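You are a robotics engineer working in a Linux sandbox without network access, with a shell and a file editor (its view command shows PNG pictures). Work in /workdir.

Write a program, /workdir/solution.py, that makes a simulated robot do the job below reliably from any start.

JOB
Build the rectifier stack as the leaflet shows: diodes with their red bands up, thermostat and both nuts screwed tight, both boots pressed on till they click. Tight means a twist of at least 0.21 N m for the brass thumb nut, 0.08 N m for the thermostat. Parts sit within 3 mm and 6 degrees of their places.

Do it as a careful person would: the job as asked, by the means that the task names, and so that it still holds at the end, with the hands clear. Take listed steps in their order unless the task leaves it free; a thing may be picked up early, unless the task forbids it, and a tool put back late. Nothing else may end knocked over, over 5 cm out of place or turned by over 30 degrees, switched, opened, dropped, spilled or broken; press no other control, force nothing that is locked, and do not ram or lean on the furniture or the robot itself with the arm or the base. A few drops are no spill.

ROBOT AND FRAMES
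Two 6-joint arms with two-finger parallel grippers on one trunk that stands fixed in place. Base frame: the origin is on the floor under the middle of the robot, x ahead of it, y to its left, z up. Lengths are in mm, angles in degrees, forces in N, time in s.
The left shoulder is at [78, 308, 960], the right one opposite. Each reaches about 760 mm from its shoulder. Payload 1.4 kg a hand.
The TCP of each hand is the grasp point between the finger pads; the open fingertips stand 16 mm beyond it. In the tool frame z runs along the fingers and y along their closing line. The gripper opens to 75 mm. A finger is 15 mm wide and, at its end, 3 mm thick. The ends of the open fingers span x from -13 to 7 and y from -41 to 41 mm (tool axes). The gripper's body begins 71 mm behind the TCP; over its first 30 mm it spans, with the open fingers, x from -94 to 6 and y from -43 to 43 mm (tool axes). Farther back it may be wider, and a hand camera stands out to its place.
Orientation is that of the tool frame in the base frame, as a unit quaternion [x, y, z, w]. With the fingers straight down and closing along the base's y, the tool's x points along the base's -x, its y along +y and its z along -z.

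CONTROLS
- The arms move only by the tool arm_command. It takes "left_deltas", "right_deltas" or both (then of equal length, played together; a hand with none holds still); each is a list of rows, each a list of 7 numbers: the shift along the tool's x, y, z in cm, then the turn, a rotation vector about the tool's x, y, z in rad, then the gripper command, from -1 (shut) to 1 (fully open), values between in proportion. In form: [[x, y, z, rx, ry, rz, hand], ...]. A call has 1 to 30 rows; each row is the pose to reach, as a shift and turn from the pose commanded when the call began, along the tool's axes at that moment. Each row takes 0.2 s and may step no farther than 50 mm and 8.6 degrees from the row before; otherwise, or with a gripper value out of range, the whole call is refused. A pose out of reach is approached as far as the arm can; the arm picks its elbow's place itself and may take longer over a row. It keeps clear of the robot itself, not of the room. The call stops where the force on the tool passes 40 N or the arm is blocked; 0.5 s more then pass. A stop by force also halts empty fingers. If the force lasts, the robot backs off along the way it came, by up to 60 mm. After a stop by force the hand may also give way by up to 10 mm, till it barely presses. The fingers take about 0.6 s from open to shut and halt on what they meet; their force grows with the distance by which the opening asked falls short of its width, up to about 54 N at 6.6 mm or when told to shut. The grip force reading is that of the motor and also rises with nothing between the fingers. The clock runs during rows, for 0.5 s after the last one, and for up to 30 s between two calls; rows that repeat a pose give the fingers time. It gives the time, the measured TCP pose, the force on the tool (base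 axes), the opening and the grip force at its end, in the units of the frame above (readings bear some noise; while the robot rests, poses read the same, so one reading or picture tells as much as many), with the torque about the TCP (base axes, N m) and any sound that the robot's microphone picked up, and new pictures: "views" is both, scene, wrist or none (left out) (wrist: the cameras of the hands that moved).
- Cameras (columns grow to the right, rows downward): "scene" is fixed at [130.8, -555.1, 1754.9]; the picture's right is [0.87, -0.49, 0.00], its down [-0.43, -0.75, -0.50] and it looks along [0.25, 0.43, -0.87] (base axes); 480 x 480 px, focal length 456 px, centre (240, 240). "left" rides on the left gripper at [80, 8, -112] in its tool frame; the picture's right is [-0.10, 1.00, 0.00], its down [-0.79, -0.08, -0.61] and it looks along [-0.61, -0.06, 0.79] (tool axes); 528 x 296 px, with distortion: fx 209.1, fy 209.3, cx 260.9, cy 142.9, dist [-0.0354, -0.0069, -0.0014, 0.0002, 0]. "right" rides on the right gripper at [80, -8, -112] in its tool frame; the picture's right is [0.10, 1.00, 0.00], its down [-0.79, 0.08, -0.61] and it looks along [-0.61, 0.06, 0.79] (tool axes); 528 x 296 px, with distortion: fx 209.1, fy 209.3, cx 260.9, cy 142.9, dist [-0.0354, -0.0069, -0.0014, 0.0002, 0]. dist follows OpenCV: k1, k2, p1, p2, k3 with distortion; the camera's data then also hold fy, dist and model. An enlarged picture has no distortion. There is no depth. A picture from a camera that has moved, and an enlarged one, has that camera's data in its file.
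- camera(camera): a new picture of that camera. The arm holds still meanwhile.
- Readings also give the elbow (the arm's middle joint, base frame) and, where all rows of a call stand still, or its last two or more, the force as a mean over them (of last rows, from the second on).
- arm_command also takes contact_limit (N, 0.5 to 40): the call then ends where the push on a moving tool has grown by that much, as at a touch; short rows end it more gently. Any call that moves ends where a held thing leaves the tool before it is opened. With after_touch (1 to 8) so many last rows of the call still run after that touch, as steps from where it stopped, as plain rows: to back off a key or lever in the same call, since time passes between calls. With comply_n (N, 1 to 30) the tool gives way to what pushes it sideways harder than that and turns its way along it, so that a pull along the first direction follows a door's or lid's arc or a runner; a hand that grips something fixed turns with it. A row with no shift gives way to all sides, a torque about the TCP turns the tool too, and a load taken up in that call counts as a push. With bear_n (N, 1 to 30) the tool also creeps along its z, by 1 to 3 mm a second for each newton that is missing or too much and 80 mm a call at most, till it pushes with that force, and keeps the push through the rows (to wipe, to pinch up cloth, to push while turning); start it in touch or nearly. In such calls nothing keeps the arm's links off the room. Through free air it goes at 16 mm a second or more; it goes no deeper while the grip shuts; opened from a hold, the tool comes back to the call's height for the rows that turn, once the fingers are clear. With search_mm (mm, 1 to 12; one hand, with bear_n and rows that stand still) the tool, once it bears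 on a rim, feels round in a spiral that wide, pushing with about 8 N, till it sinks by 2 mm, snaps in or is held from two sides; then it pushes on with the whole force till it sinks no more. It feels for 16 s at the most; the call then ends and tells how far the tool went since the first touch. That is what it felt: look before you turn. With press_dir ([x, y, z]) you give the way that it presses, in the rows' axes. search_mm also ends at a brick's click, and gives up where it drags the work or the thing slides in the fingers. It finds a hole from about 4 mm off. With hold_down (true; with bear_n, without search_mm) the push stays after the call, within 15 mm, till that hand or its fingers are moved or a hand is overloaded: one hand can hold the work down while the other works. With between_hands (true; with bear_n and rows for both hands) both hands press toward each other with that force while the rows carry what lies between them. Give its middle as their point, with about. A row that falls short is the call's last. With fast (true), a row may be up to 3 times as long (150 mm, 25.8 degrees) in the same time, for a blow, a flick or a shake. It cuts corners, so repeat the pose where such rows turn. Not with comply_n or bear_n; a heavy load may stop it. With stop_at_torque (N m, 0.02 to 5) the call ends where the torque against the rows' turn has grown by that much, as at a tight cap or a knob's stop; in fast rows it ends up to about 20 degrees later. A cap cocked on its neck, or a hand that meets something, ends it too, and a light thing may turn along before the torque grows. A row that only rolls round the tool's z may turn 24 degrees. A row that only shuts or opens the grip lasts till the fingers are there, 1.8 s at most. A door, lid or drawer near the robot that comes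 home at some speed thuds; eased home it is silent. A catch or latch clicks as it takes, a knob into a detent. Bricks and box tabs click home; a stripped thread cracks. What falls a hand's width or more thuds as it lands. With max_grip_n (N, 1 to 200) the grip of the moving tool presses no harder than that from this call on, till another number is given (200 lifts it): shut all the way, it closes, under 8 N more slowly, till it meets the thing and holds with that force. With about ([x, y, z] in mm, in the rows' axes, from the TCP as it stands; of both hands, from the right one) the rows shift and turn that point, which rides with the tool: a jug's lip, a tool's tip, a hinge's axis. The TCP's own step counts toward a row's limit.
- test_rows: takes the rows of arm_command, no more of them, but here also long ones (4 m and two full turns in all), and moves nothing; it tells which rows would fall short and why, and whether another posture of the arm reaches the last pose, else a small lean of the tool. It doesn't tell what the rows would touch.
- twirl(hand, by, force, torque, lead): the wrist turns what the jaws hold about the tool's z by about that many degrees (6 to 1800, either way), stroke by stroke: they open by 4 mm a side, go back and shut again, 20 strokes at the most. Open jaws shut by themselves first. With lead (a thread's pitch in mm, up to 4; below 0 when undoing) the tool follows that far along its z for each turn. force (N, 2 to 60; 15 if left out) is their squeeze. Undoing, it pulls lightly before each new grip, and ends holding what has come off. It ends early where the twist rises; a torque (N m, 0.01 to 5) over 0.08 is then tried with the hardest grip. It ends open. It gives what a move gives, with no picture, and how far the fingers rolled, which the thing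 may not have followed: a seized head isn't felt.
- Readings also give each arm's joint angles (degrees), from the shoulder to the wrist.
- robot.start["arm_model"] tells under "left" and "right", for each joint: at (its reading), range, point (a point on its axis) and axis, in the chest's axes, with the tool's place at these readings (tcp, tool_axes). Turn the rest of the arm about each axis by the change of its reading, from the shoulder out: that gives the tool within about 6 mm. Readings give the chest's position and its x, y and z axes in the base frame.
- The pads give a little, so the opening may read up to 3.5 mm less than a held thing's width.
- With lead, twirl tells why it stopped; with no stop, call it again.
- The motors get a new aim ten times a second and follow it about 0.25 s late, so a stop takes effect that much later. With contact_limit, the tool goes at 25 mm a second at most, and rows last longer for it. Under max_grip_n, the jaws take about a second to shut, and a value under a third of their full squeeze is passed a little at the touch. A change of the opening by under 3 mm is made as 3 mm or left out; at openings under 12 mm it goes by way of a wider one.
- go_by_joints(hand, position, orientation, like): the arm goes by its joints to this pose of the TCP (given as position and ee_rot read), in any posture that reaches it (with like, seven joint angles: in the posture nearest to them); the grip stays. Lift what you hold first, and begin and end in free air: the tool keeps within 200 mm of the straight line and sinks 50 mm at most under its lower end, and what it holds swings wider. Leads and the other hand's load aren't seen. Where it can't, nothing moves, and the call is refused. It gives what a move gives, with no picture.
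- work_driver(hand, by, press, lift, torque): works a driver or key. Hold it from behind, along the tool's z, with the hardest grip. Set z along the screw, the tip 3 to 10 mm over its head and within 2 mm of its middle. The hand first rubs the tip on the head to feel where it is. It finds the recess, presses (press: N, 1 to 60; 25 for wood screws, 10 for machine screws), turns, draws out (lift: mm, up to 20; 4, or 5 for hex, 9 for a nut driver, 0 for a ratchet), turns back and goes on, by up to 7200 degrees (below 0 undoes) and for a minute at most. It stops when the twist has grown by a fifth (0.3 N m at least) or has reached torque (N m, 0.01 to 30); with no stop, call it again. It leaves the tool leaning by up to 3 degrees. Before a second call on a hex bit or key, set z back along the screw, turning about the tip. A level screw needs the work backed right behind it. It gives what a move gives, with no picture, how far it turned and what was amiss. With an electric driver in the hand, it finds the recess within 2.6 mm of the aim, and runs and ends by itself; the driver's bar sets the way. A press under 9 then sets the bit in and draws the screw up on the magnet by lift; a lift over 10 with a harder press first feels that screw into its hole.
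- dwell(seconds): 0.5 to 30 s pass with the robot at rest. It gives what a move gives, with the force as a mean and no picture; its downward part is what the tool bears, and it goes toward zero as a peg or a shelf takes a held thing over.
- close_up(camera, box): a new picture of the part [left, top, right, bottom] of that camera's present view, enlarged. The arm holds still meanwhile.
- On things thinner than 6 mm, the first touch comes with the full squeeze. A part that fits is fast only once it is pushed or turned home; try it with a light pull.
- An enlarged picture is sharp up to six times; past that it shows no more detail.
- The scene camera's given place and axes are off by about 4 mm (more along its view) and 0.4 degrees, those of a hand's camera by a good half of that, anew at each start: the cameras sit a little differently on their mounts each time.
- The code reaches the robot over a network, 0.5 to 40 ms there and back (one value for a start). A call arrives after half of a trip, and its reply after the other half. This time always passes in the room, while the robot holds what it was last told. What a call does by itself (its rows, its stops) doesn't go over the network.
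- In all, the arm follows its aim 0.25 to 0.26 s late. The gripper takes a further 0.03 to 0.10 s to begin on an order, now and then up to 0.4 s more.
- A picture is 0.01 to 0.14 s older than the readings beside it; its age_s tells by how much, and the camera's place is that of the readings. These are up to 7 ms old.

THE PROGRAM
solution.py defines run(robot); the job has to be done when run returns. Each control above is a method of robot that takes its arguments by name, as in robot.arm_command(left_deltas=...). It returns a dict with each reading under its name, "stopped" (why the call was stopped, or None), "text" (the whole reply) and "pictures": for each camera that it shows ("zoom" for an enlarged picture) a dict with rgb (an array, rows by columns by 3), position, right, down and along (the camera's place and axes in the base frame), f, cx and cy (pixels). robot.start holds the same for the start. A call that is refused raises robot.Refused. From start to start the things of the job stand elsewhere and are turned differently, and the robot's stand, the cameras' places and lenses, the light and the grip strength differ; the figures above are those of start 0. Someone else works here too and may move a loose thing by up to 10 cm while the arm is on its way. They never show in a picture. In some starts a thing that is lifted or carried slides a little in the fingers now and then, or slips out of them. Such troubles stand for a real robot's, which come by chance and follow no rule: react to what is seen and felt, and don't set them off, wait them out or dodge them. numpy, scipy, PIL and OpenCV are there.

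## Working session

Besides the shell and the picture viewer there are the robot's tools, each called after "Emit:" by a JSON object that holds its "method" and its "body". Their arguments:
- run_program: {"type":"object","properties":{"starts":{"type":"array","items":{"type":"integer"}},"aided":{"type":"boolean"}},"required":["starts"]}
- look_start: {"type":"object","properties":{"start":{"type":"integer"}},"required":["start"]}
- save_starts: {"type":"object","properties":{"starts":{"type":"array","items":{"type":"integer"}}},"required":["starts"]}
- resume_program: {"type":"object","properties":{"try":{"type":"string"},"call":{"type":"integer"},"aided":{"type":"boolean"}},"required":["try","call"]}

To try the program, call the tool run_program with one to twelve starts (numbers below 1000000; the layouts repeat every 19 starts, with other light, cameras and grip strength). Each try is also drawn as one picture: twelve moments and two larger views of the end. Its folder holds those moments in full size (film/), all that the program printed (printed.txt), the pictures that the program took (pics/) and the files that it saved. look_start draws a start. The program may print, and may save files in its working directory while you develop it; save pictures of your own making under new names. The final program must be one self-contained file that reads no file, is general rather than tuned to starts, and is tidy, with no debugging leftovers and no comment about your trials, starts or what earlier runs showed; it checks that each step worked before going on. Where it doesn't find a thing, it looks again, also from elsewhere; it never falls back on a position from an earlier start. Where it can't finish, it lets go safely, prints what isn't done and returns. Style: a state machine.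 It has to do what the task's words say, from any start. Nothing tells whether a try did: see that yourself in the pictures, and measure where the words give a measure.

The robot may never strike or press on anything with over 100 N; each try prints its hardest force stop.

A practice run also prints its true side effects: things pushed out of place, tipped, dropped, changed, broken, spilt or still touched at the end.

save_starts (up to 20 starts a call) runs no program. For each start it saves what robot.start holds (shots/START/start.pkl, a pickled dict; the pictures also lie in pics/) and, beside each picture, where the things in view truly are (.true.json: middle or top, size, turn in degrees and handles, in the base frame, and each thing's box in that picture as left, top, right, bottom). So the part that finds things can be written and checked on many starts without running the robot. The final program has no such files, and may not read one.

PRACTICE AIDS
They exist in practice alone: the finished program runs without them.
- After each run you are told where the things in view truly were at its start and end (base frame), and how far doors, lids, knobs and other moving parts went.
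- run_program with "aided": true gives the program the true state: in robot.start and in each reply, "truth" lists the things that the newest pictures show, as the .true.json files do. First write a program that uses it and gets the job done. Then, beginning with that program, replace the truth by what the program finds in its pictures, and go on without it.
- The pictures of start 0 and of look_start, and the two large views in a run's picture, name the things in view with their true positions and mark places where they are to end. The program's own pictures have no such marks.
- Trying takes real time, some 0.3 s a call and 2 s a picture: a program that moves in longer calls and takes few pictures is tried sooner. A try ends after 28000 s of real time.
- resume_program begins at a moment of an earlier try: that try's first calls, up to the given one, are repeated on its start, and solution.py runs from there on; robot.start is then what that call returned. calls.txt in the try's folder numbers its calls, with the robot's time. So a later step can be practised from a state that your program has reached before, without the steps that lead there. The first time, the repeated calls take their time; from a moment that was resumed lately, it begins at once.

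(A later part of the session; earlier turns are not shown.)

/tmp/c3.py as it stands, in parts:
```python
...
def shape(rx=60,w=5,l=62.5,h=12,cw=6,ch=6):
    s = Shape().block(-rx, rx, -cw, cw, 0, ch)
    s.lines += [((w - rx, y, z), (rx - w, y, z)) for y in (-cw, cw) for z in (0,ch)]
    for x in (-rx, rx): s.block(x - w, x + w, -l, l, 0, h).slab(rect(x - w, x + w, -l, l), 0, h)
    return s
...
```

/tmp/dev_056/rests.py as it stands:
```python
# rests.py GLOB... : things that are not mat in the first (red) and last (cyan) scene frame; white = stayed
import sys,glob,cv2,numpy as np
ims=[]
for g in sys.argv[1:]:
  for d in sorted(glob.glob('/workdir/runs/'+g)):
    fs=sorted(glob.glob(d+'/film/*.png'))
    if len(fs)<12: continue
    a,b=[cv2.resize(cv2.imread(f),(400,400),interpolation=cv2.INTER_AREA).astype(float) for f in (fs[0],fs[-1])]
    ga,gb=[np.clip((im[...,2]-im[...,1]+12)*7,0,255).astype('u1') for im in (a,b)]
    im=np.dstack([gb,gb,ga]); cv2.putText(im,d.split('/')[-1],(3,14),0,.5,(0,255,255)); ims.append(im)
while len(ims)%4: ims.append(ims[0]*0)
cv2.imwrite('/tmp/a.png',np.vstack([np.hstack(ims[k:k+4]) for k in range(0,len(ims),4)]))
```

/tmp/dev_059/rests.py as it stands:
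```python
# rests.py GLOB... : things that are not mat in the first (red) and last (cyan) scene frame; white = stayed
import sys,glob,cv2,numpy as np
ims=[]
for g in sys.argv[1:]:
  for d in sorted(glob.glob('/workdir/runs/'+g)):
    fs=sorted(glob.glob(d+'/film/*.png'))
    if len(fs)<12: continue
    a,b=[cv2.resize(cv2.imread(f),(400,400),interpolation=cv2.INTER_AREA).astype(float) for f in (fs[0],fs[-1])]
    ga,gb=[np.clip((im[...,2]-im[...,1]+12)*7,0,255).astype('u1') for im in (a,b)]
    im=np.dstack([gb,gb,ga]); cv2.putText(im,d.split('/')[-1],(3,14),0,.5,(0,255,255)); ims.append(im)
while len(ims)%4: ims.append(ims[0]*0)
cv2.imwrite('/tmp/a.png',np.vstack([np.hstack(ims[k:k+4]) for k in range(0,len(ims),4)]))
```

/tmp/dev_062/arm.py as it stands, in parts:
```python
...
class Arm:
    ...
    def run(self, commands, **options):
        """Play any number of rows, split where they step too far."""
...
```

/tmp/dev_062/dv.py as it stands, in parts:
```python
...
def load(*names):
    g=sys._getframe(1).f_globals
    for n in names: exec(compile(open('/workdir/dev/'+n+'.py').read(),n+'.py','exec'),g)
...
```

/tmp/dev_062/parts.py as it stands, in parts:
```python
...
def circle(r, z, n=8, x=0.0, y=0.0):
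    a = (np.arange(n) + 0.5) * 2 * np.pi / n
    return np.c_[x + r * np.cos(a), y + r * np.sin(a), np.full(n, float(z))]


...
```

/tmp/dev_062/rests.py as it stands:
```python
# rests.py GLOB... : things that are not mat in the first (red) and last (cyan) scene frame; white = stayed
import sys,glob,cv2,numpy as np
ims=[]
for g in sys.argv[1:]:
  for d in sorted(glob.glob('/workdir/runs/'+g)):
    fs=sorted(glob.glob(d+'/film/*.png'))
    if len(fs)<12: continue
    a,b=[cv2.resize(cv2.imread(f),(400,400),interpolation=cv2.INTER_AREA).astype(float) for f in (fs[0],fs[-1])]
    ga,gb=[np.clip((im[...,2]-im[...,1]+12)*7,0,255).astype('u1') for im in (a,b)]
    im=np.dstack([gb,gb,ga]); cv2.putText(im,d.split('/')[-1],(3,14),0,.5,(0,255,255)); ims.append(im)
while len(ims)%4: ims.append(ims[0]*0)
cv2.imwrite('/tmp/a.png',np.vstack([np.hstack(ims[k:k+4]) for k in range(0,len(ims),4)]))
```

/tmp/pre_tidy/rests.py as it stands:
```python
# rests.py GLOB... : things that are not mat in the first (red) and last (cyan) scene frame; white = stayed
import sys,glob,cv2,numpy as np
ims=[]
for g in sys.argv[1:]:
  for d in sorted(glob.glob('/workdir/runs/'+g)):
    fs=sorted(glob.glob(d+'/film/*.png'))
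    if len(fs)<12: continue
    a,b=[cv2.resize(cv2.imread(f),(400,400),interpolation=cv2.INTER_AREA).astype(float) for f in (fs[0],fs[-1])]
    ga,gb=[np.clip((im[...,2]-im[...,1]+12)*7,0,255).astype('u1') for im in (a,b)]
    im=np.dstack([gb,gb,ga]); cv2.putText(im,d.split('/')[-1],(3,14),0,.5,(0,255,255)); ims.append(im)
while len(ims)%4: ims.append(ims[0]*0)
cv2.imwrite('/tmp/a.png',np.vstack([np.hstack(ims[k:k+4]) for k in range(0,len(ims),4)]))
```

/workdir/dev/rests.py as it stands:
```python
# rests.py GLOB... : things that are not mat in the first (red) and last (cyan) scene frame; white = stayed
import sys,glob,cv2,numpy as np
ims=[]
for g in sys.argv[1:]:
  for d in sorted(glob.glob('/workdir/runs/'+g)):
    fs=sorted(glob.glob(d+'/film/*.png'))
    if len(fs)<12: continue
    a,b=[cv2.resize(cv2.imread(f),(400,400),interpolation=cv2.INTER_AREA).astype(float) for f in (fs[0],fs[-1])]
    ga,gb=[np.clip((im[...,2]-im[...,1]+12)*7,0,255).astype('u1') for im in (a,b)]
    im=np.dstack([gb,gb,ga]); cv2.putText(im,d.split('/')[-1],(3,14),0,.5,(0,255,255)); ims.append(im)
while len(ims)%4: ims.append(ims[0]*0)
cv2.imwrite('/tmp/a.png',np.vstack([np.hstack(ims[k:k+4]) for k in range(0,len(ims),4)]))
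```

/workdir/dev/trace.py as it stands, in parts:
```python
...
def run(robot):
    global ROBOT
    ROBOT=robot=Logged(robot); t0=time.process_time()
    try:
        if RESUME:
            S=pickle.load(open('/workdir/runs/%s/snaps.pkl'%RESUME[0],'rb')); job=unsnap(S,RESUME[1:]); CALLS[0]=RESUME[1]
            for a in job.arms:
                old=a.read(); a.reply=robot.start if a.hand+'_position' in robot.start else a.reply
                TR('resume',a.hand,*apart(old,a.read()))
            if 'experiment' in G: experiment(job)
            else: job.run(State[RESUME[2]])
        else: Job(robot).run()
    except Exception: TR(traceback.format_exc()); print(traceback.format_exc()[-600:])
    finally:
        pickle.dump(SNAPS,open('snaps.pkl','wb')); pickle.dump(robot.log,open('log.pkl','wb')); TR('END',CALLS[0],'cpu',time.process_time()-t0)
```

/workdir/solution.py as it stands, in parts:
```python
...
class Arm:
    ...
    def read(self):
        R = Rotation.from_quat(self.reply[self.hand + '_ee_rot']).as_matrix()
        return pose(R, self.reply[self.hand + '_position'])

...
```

View /workdir/runs/063_start347/film.png

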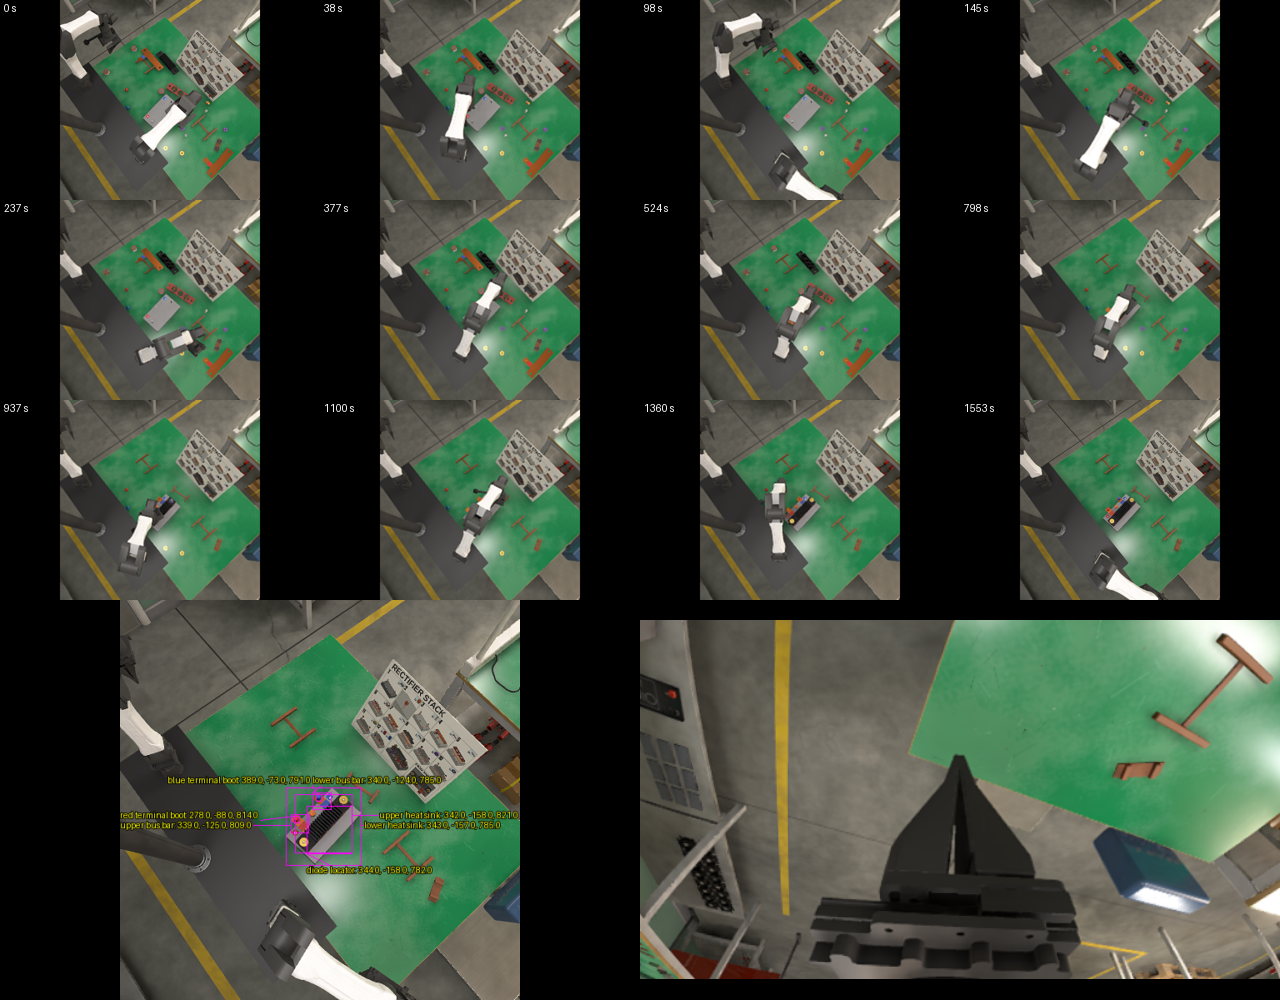

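```bash
cd /workdir/runs; for d in 063_start3??; do echo "$d: $(awk 'NF>4' $d/calls.txt | cut -d' ' -f5- | cut -c1-50 | sort | uniq -c | tr '\n' ';' | cut -c1-200)"; done
python3 - <<'E'
import glob,os,cv2,numpy as np
rows=[]
for d in sorted(glob.glob('/workdir/runs/063_start3??')):
    fs=sorted(glob.glob(d+'/pics/*_zoom.png'),key=lambda f:int(os.path.basename(f).split('_')[0]))
    ims=[cv2.resize(cv2.imread(f),(400,224)) for f in (fs[-2],)]
    e=cv2.imread(sorted(glob.glob(d+'/film/*'))[-1]); 
    F=cv2.imread(d+'/film.png')[600:1000,120:520]
    m=(F[...,0]>200)&(F[...,2]>200)&(F[...,1]<80); ys,xs=np.nonzero(m); cy,cx=[int((a.min()+a.max())/2*480/400) for a in (ys,xs)]
    c=cv2.resize(np.pad(e,((70,70),(70,70),(0,0)))[cy:cy+140,cx:cx+140],(224,224),interpolation=cv2.INTER_CUBIC)
    im=np.hstack([c]+ims); cv2.putText(im,d[-3:],(4,16),0,.55,(0,255,255),1); rows.append(im)
cv2.imwrite('/tmp/ends.png',np.vstack([np.hstack(rows[i:i+2]) for i in range(0,10,2)]))
E
cd ../dev; python3 rests.py '063*'
```

```text
063_start342: 
063_start343: 
063_start344: 
063_start345: 
063_start346: 
063_start347: 
063_start348: 
063_start349: 
063_start350: 
063_start351: 
```

View /tmp/ends.png

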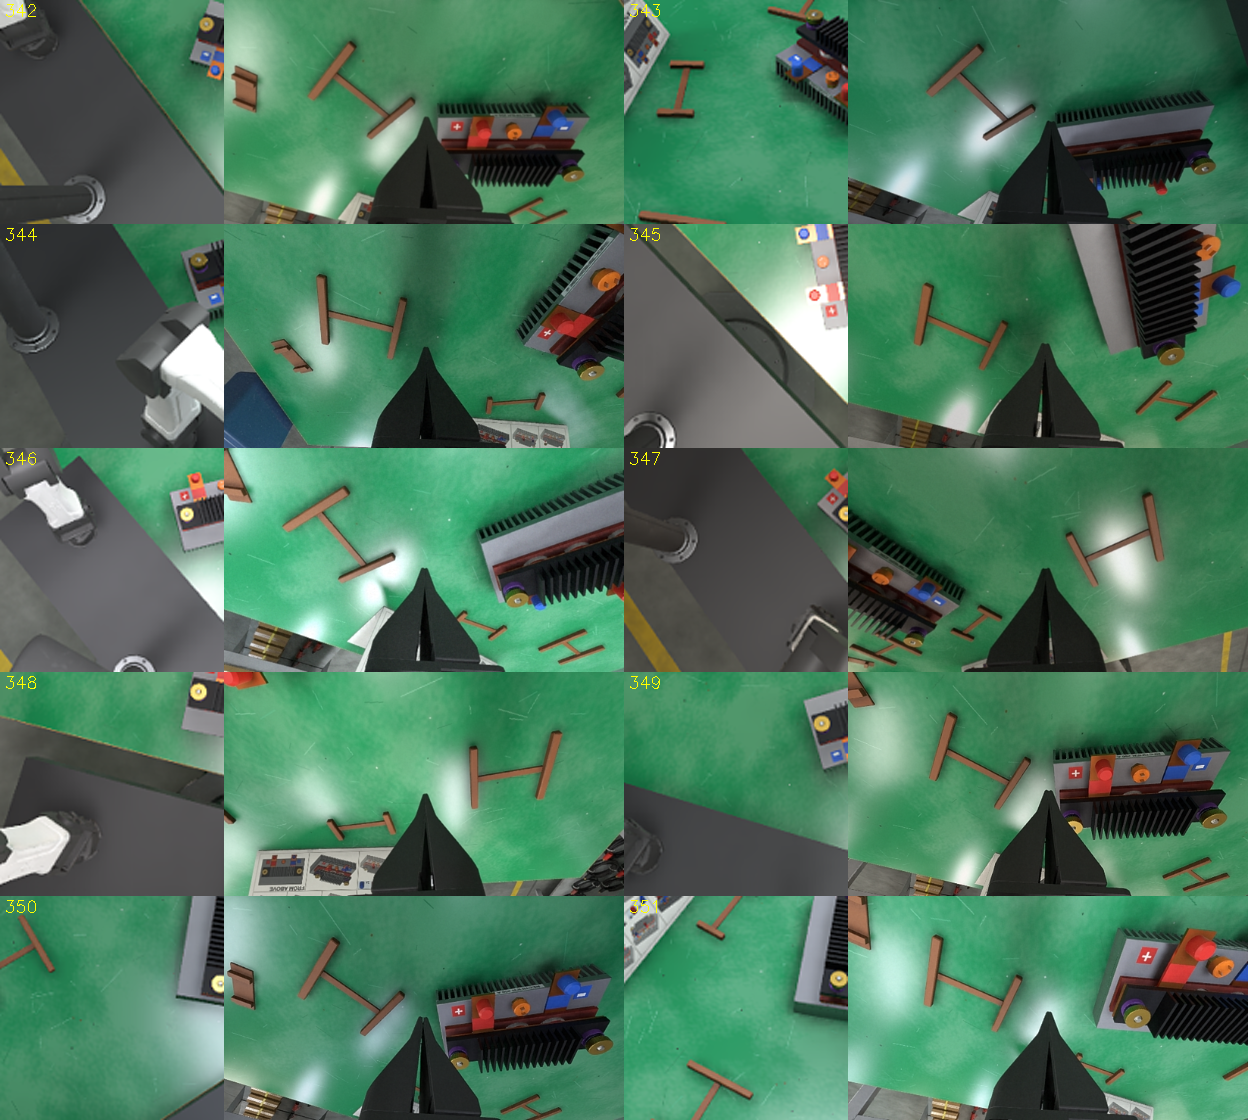

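View /tmp/a.png

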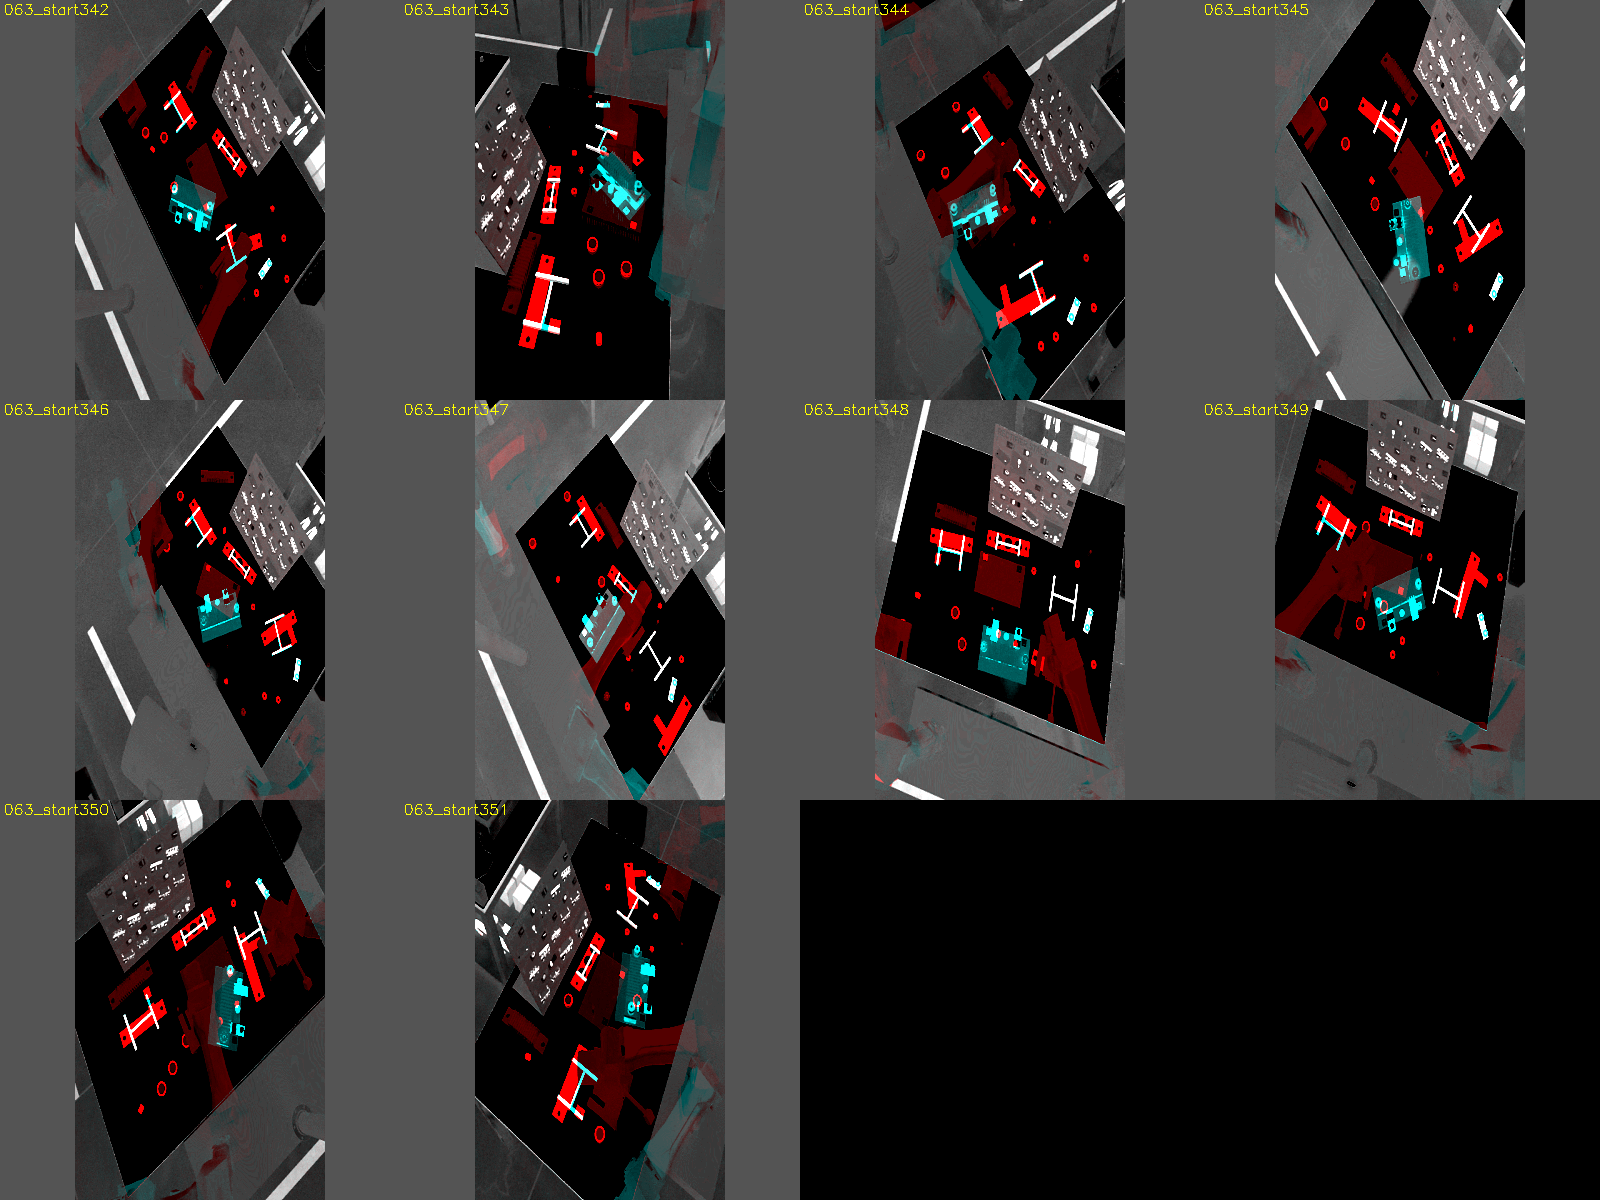

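```bash
cat > /tmp/chk.py <<'E'
import glob,os,cv2,json,sys,numpy as np
def proj(j,P):
    d=np.asarray(P,float)-j['position']; z=d@j['along']; return np.c_[j['cx']+j['f']*(d@j['right'])/z,j['cy']+j['f']*(d@j['down'])/z],z
def tile(run,x,y,a):
    d='/workdir/runs/'+run; u=np.array([np.cos(np.radians(a)),np.sin(np.radians(a)),0]); c=np.array([x,y,799.])
    fs=sorted(glob.glob(d+'/pics/*_zoom.png'),key=lambda f:int(os.path.basename(f).split('_')[0])); best=[]
    for f in fs:
        j=json.load(open(f[:-4]+'.json')); px,z=proj(j,[c+k*53*u for k in(-1,0,1)])
        if (z<60).any() or z.max()>330 or (px<8).any() or (px>(520,288)).any(): continue
        im=cv2.imread(f); h=cv2.cvtColor(im,cv2.COLOR_BGR2HSV); sc=[]
        for p,zz in zip(px,z):
            m=np.zeros(im.shape[:2],'u1'); cv2.circle(m,tuple(p.astype(int)),int(24*j['f']/zz),1,-1); q=h[m>0]
            sc.append(min(((q[:,1]<70)&(q[:,2]>70)).mean(),2*(((q[:,0]<8)|(q[:,0]>170))&(q[:,1]>90)).mean()))
        best.append((min(sc)+0.3*np.mean(sc),f))
    im=cv2.resize(cv2.imread(max(best)[1]),(440,247))
    j=json.load(open(glob.glob(d+'/pics/000_scene.json')[0])); p=proj(j,[c])[0][0].astype(int)
    e=np.pad(cv2.imread(sorted(glob.glob(d+'/film/*'))[-1]),((60,60),(60,60),(0,0))); s=(e.shape[0]-120)/480; p=(p*s).astype(int); r=int(55*s)
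    e=cv2.resize(e[p[1]+60-r:p[1]+60+r,p[0]+60-r:p[0]+60+r],(247,247),interpolation=cv2.INTER_CUBIC)
    im=np.hstack([e,im]); cv2.putText(im,run[9:],(4,18),0,.6,(0,255,255),2); return im
A=[a.split(',') for a in sys.argv[1:]]; T=[tile(a[0],*map(float,a[1:])) for a in A]
while len(T)%2: T.append(T[0]*0)
cv2.imwrite('/tmp/a.png',np.vstack([np.hstack(T[i:i+2]) for i in range(0,len(T),2)]))
E
python3 /tmp/chk.py 063_start342,395,51,-56 063_start343,340,120,146 063_start344,354,-43,-13 063_start345,402,-24,-125 063_start346,342,138,153 063_start347,343,-157,-172 063_start348,351,79,93 063_start349,418,0,-57 063_start350,375,84,-41 063_start351,407,25,-72 062_start336,361,104,-38 062_start338,354,-72,7
```

```text
(no output)
```

View /tmp/a.png

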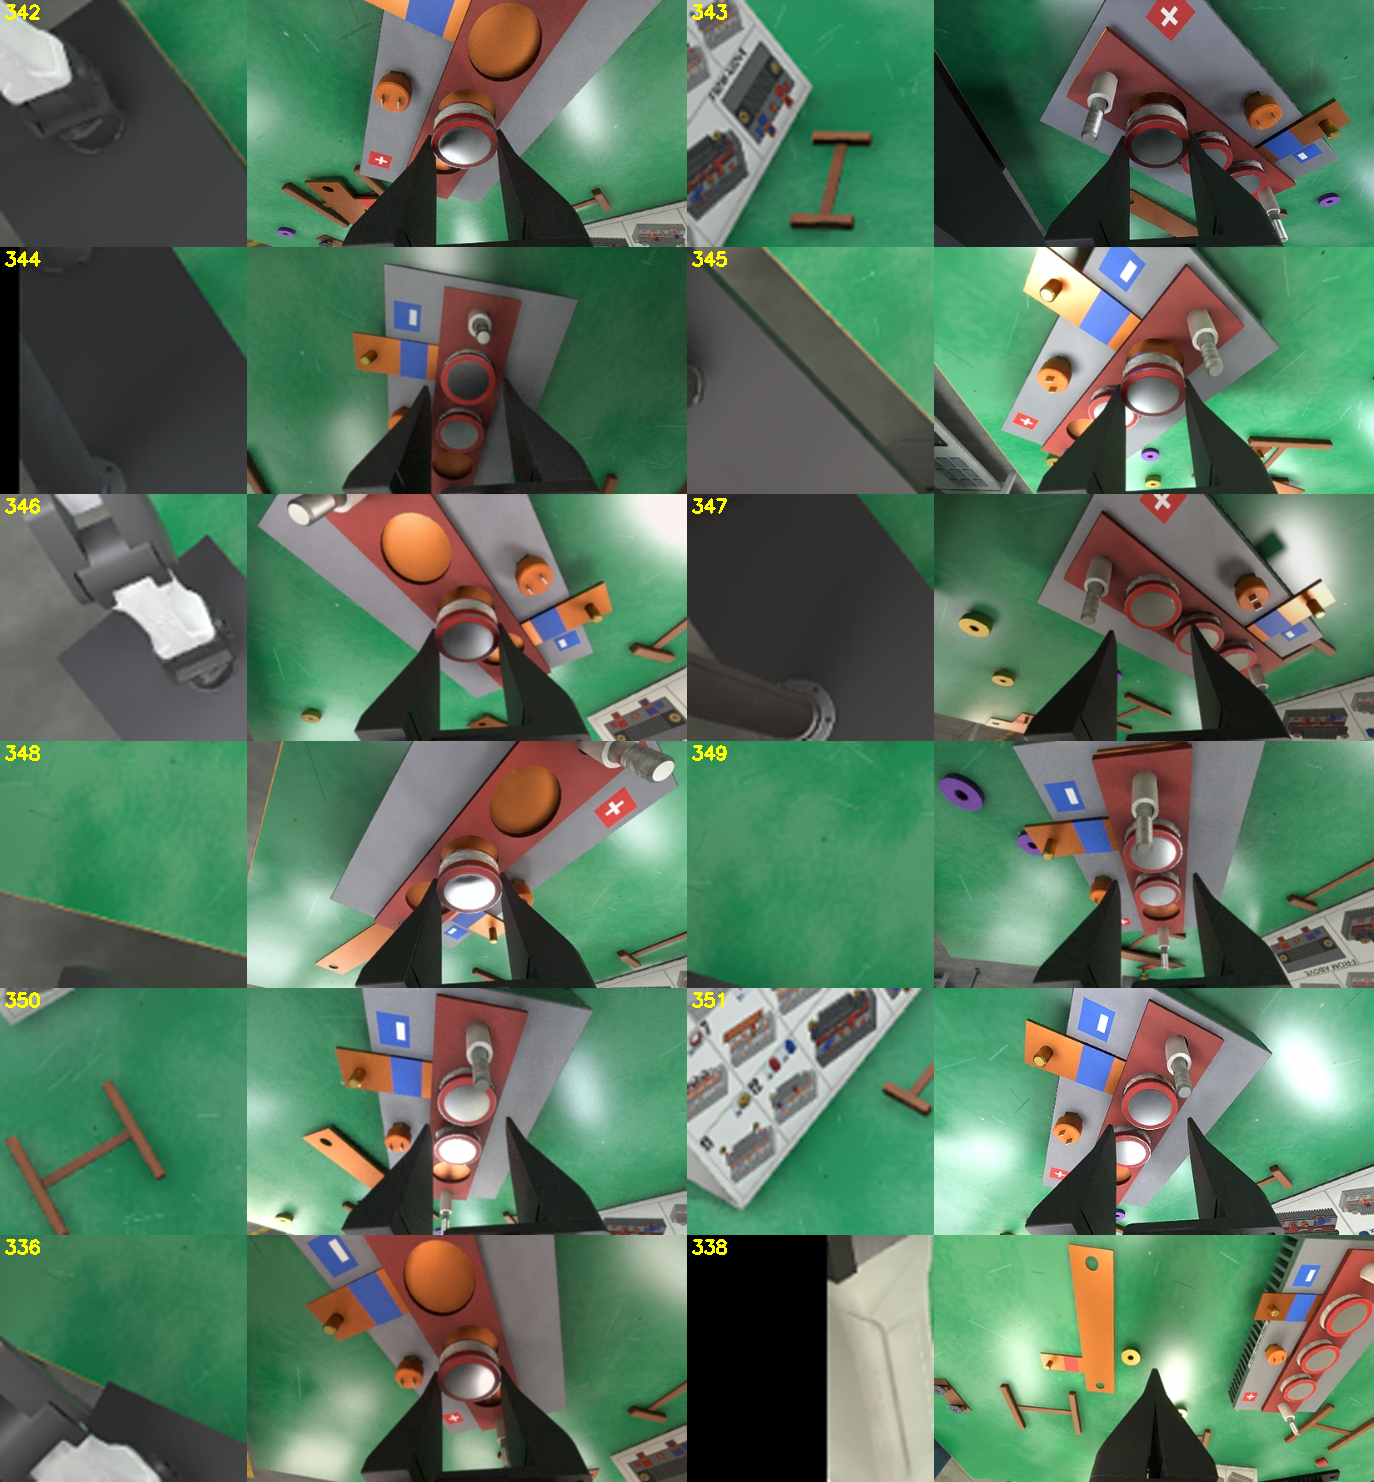

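```bash
cat > /tmp/chk.py <<'E'
import glob,os,cv2,json,sys,numpy as np
def proj(j,P):
    d=np.asarray(P,float)-j['position']; z=d@j['along']; return np.c_[j['cx']+j['f']*(d@j['right'])/z,j['cy']+j['f']*(d@j['down'])/z],z
def crop(im,p,r,n): 
    im=np.pad(im,((200,200),(200,200),(0,0))); x,y=(p+200).astype(int); r=min(int(r),190); return cv2.resize(im[y-r:y+r,x-r:x+r],(n,n),interpolation=cv2.INTER_CUBIC)
def tile(run,x,y,a,N=200):
    d='/workdir/runs/'+run; u=np.array([np.cos(np.radians(a)),np.sin(np.radians(a)),0]); c=np.array([x,y,799.])
    fs=sorted(glob.glob(d+'/pics/*_zoom.png'),key=lambda f:int(os.path.basename(f).split('_')[0])); best=[(-1,None)]*3
    for f in fs:
        j=json.load(open(f[:-4]+'.json')); px,z=proj(j,[c+k*53*u for k in(-1,0,1)]); im=None
        for k,(p,zz) in enumerate(zip(px,z)):
            if zz<60 or zz>240 or (p<25).any() or (p>(503,271)).any(): continue
            if im is None: im=cv2.imread(f); h=cv2.cvtColor(im,cv2.COLOR_BGR2HSV)
            m=np.zeros(im.shape[:2],'u1'); cv2.circle(m,tuple(p.astype(int)),int(32*j['f']/zz),1,-1); q=h[m>0]
            m=np.zeros(im.shape[:2],'u1'); cv2.circle(m,tuple(p.astype(int)),int(11*j['f']/zz),1,-1); w=h[m>0]
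            s=((w[:,1]<70)&(w[:,2]>60)).mean()*(((q[:,0]<8)|(q[:,0]>170))&(q[:,1]>90)).mean()
            if s>best[k][0]: best[k]=(s,crop(im,p,42*j['f']/zz,N))
    j=json.load(open(d+'/pics/000_scene.json')); e=cv2.imread(sorted(glob.glob(d+'/film/*'))[-1]); s=e.shape[0]/480
    p,z=proj(j,[c]); p=p[0]*s+((e.shape[1]-e.shape[0])/2,0)
    im=np.hstack([crop(e,p,150*j['f']/z[0]*s,N)]+[b[1] for b in best]); cv2.putText(im,run[9:],(4,18),0,.6,(0,255,255),2); return np.pad(im,((2,2),(6,6),(0,0)))
A=[a.split(',') for a in sys.argv[1:]]; T=[tile(a[0],*map(float,a[1:])) for a in A]
while len(T)%2: T.append(T[0]*0)
cv2.imwrite('/tmp/a.png',np.vstack([np.hstack(T[i:i+2]) for i in range(0,len(T),2)]))
E
python3 -c "
import cv2,glob;print(cv2.imread(sorted(glob.glob('/workdir/runs/063_start342/film/*'))[-1]).shape)"
python3 /tmp/chk.py 063_start342,395,51,-56 063_start343,340,120,146 063_start344,354,-43,-13 063_start345,402,-24,-125 063_start346,342,138,153 063_start347,343,-157,-172 063_start348,351,79,93 063_start349,418,0,-57 063_start350,375,84,-41 063_start351,407,25,-72 062_start336,361,104,-38 062_start338,354,-72,7
```

```text
(400, 640, 3)
```

View /tmp/a.png

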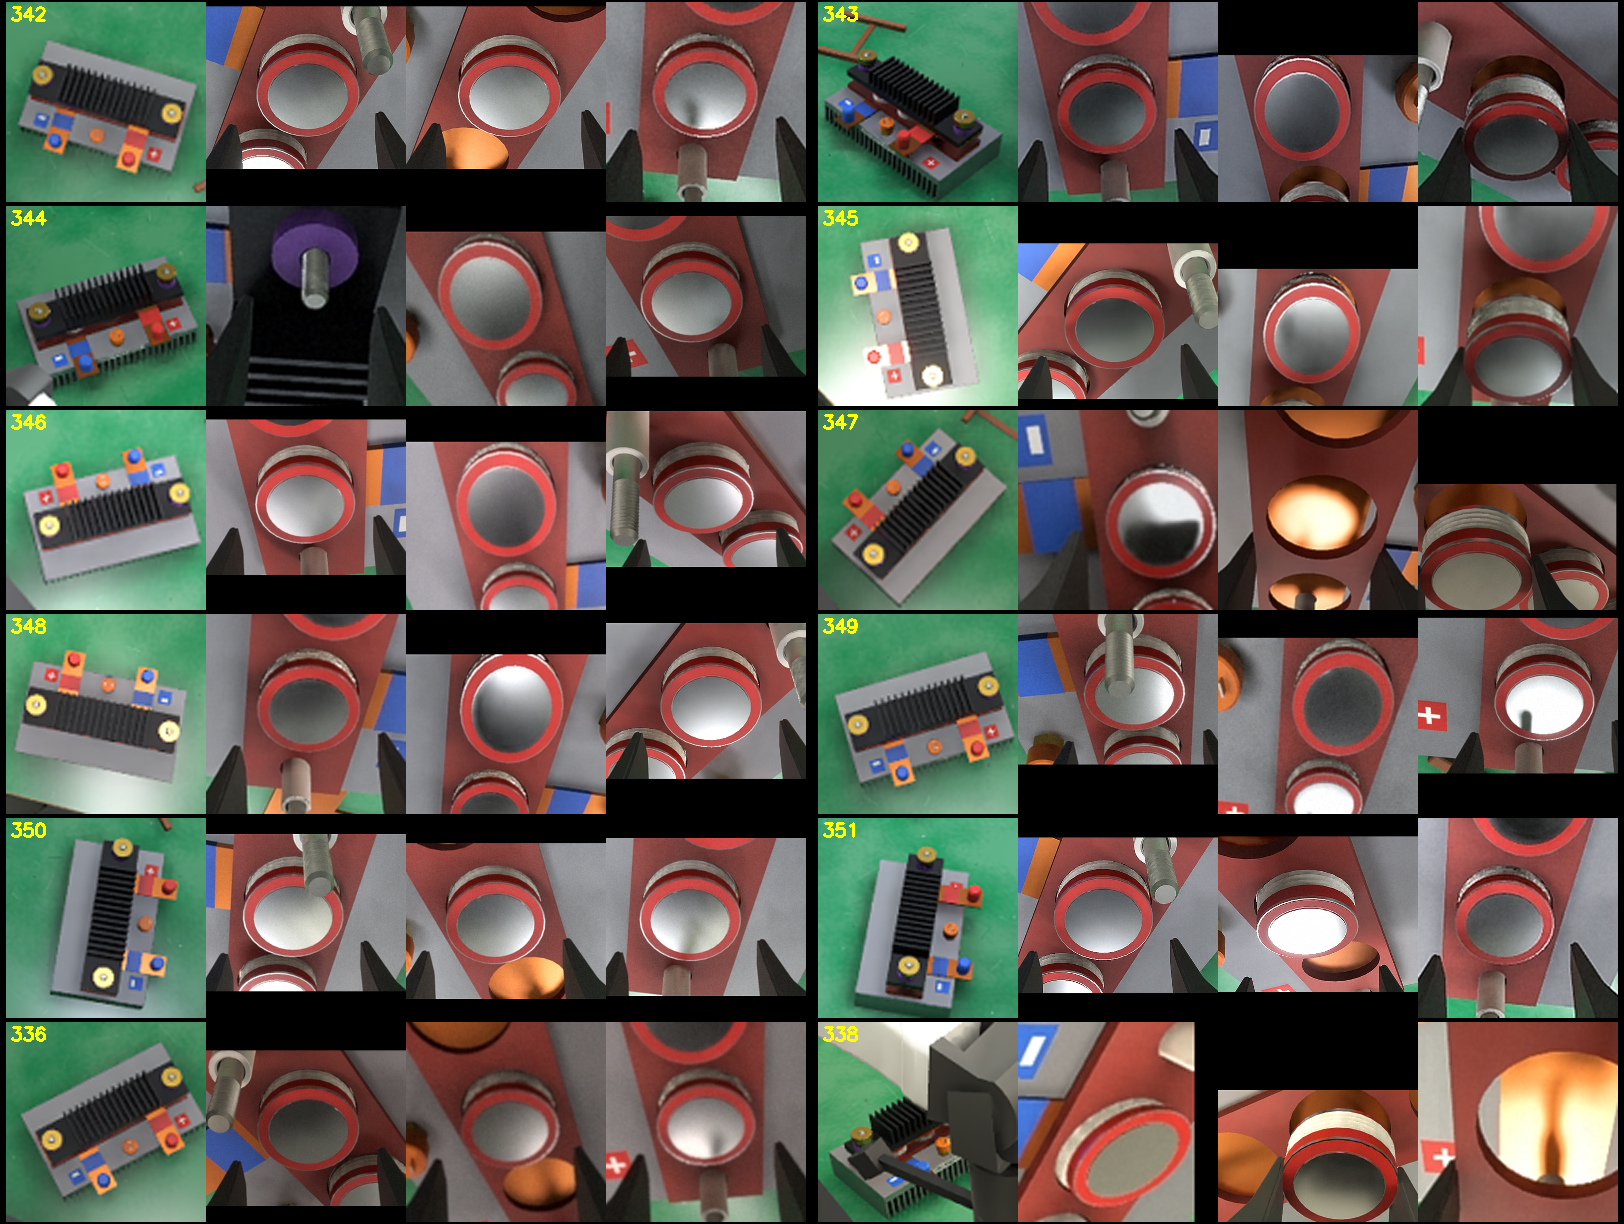

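```bash
cd /workdir/dev; grep -n "^DIODE\|^NUT " -A5 parts.py | cut -c1-170; grep -n "tints" *.py | grep -v "^t_\|^x" | cut -c1-150; grep -n "def locate_part" -A32 find.py; grep -n "def colour_score" -A16 find.py
```

```text
11:DIODE_PITCH = 53.0
12-REST_Z, RIB_X, RAIL_X = 12.0, 25.8, 60.0
13-FIN_END, FIN_PITCH = 66.0, 9.923
14-
15-
16-def circle(r, z, n=8, x=0.0, y=0.0):
--
160:DIODE = Kind('diode', 3, diode_shape(), 20, 21, [Look(
161-    [('red', circle(18, 20, 12)), ('pale', circle(8, 20))], circle(33, 20, 12))], ('red', 'pale', 'black'))
162-SLEEVE = Kind('sleeve', 2, tube_shape(7, 36, 4.4), 36, 7, [
163-    Look([('white', circle(5.4, 36)), ('pale', np.r_[circle(2, 14, 3), circle(2, 26, 3)])], circle(15, 36, 12)),
164-    Look([('white', grid((-13, -4, 4, 13), (-2, 2), 12))], np.r_[grid((-12, 0, 12), (-14, 14), 8), grid((-26, 26), (0,), 8)],
165-         on_side(7, 36), 16)], ('pale',))
--
169:NUT = Kind('nut', 2, nut_shape(), 14, 14.5, [Look([('brass', circle(9.5, 14))], circle(24, 14, 12))], ('brass',))
170-THERMOSTAT = Kind('thermostat', 1, thermostat_shape(), 20, 11, [
171-    Look([('orange', grid((2, 7), (-6, 0, 6), 14))], circle(24, 10, 12), on_side(11, 20), 12, 6),
172-    Look([('orange', circle(7, 18))], circle(21, 18, 12))], ('orange', 'copper'))
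173-WASHER_REST = Kind('washer rest', 1, washer_rest_shape(), REST_Z, None, [])
174-BAR_REST = Kind('bar rest', 1, bar_rest_shape(), REST_Z, None, [Look(
find.py:194:    """From a half to 1, as the views show the tints of a part at pose T."""
find.py:195:    if not kind.tints:
find.py:200:        tinted = np.max([view.sample(px, colour_map(view, colour)) for colour in kind.tints], 0)
find.py:216:    """Like locate, with the part's tints. As one fin looks like the next, the heat sink is also tried whole fins farther."""
job.py:176:        doubtful = fit.merit < (0.48 if kind.tints else 0.53 if kind is COOLER else 0.65)
parts.py:112:    """A sort of part. Long parts have no radius; round ones have tints, the colours that they show from any side."""
parts.py:114:    def __init__(self, name, count, shape, height, radius, looks, tints=()):
parts.py:116:        self.looks, self.tints = looks, tints
215:def locate_part(views, kind, guess, sigma, pivot=None, others=(), reach=25, **options):
216-    """Like locate, with the part's tints. As one fin looks like the next, the heat sink is also tried whole fins farther."""
217-    trust = partial(tint_weight, views, kind, others)
218-    fit = locate(views, kind.shape, guess, sigma, pivot, others, reach, trust=trust, **options)
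219-    if kind is not COOLER or fit.share < 0.3 or sigma[0] < 1:
220-        return fit
221-
222-    def worth(f):
223-        black = sum((colour_map(view, 'black') - 0.5)[covered(view, kind.shape, f.T) & ~view.blocked].sum() for view in views)
224-        return (f.share - 0.4) * f.count + black / 5
225-
226-    guesses = [fit.T @ pose(None, (k * FIN_PITCH, 0, 0)) for k in range(-2, 3)]
227-    return max((refine(views, kind.shape, T, (1,) * 6, fit.pivot, others, reaches=(2, 2)) for T in guesses), key=worth)
228-
229-
230-def best_views(views, pts, others, count):
231-    """The views that show the points largest and from above."""
232-    def worth(view):
233-        ray = pts.mean(0) - view.eye
234-        seen = (view.shows(pts) & ~hidden(view.eye, pts, others)).mean()
235-        return seen ** 2 * view.f / np.linalg.norm(ray) * np.sqrt(max(-unit(ray)[2], 0))
236-
237-    ranked = sorted(((worth(view), k) for k, view in enumerate(views)), reverse=True)
238-    return [views[k] for w, k in ranked[:count] if w > 0.3 * ranked[0][0]]
239-
240-
241-def fit_thing(views, kind, look, frame, others, shift=5.0, turns=(0,)):
242-    """Fit a part that rests near `frame` in the look's way, from each of the turns about the vertical."""
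243-    pts = apply(frame, np.vstack([look.halo * (0.7, 0.7, 1)] + [marks for _, marks in look.marks]))
244-    views = best_views(views, pts, others, 4)
245-    if not views:
246-        return None
247-    pivot = apply(frame @ look.rest, [0, 0, kind.height / 2])
179:def colour_score(views, look, T, others=()):
180-    """How well the views show the look's colours on a part at pose T."""
181-    frame = T @ inv(look.rest)
182-
183-    def share(colour, marks):
184-        pts, values = apply(frame, marks), [0.4]
185-        for view in views:
186-            ok = view.shows(pts) & ~hidden(view.eye, pts, others)
187-            values += list(view.sample(view.project(pts)[0], colour_map(view, colour))[ok])
188-        return np.average(values, weights=[0.5] + [1] * (len(values) - 1))
189-
190-    return look_score(look, share, frame[2, 3])
191-
192-
193-def tint_weight(views, kind, others, T):
194-    """From a half to 1, as the views show the tints of a part at pose T."""
195-    if not kind.tints:
```

```bash
cd /workdir; cmp solution.py dev/final_063.py.txt && echo same; wc -l solution.py; python3 -c "import ast;ast.parse(open('solution.py').read());print('ok')"; grep -n "open(\|np.load\|pickle\|imwrite\|truth" solution.py | head
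```

```text
same
3042 solution.py
ok
```

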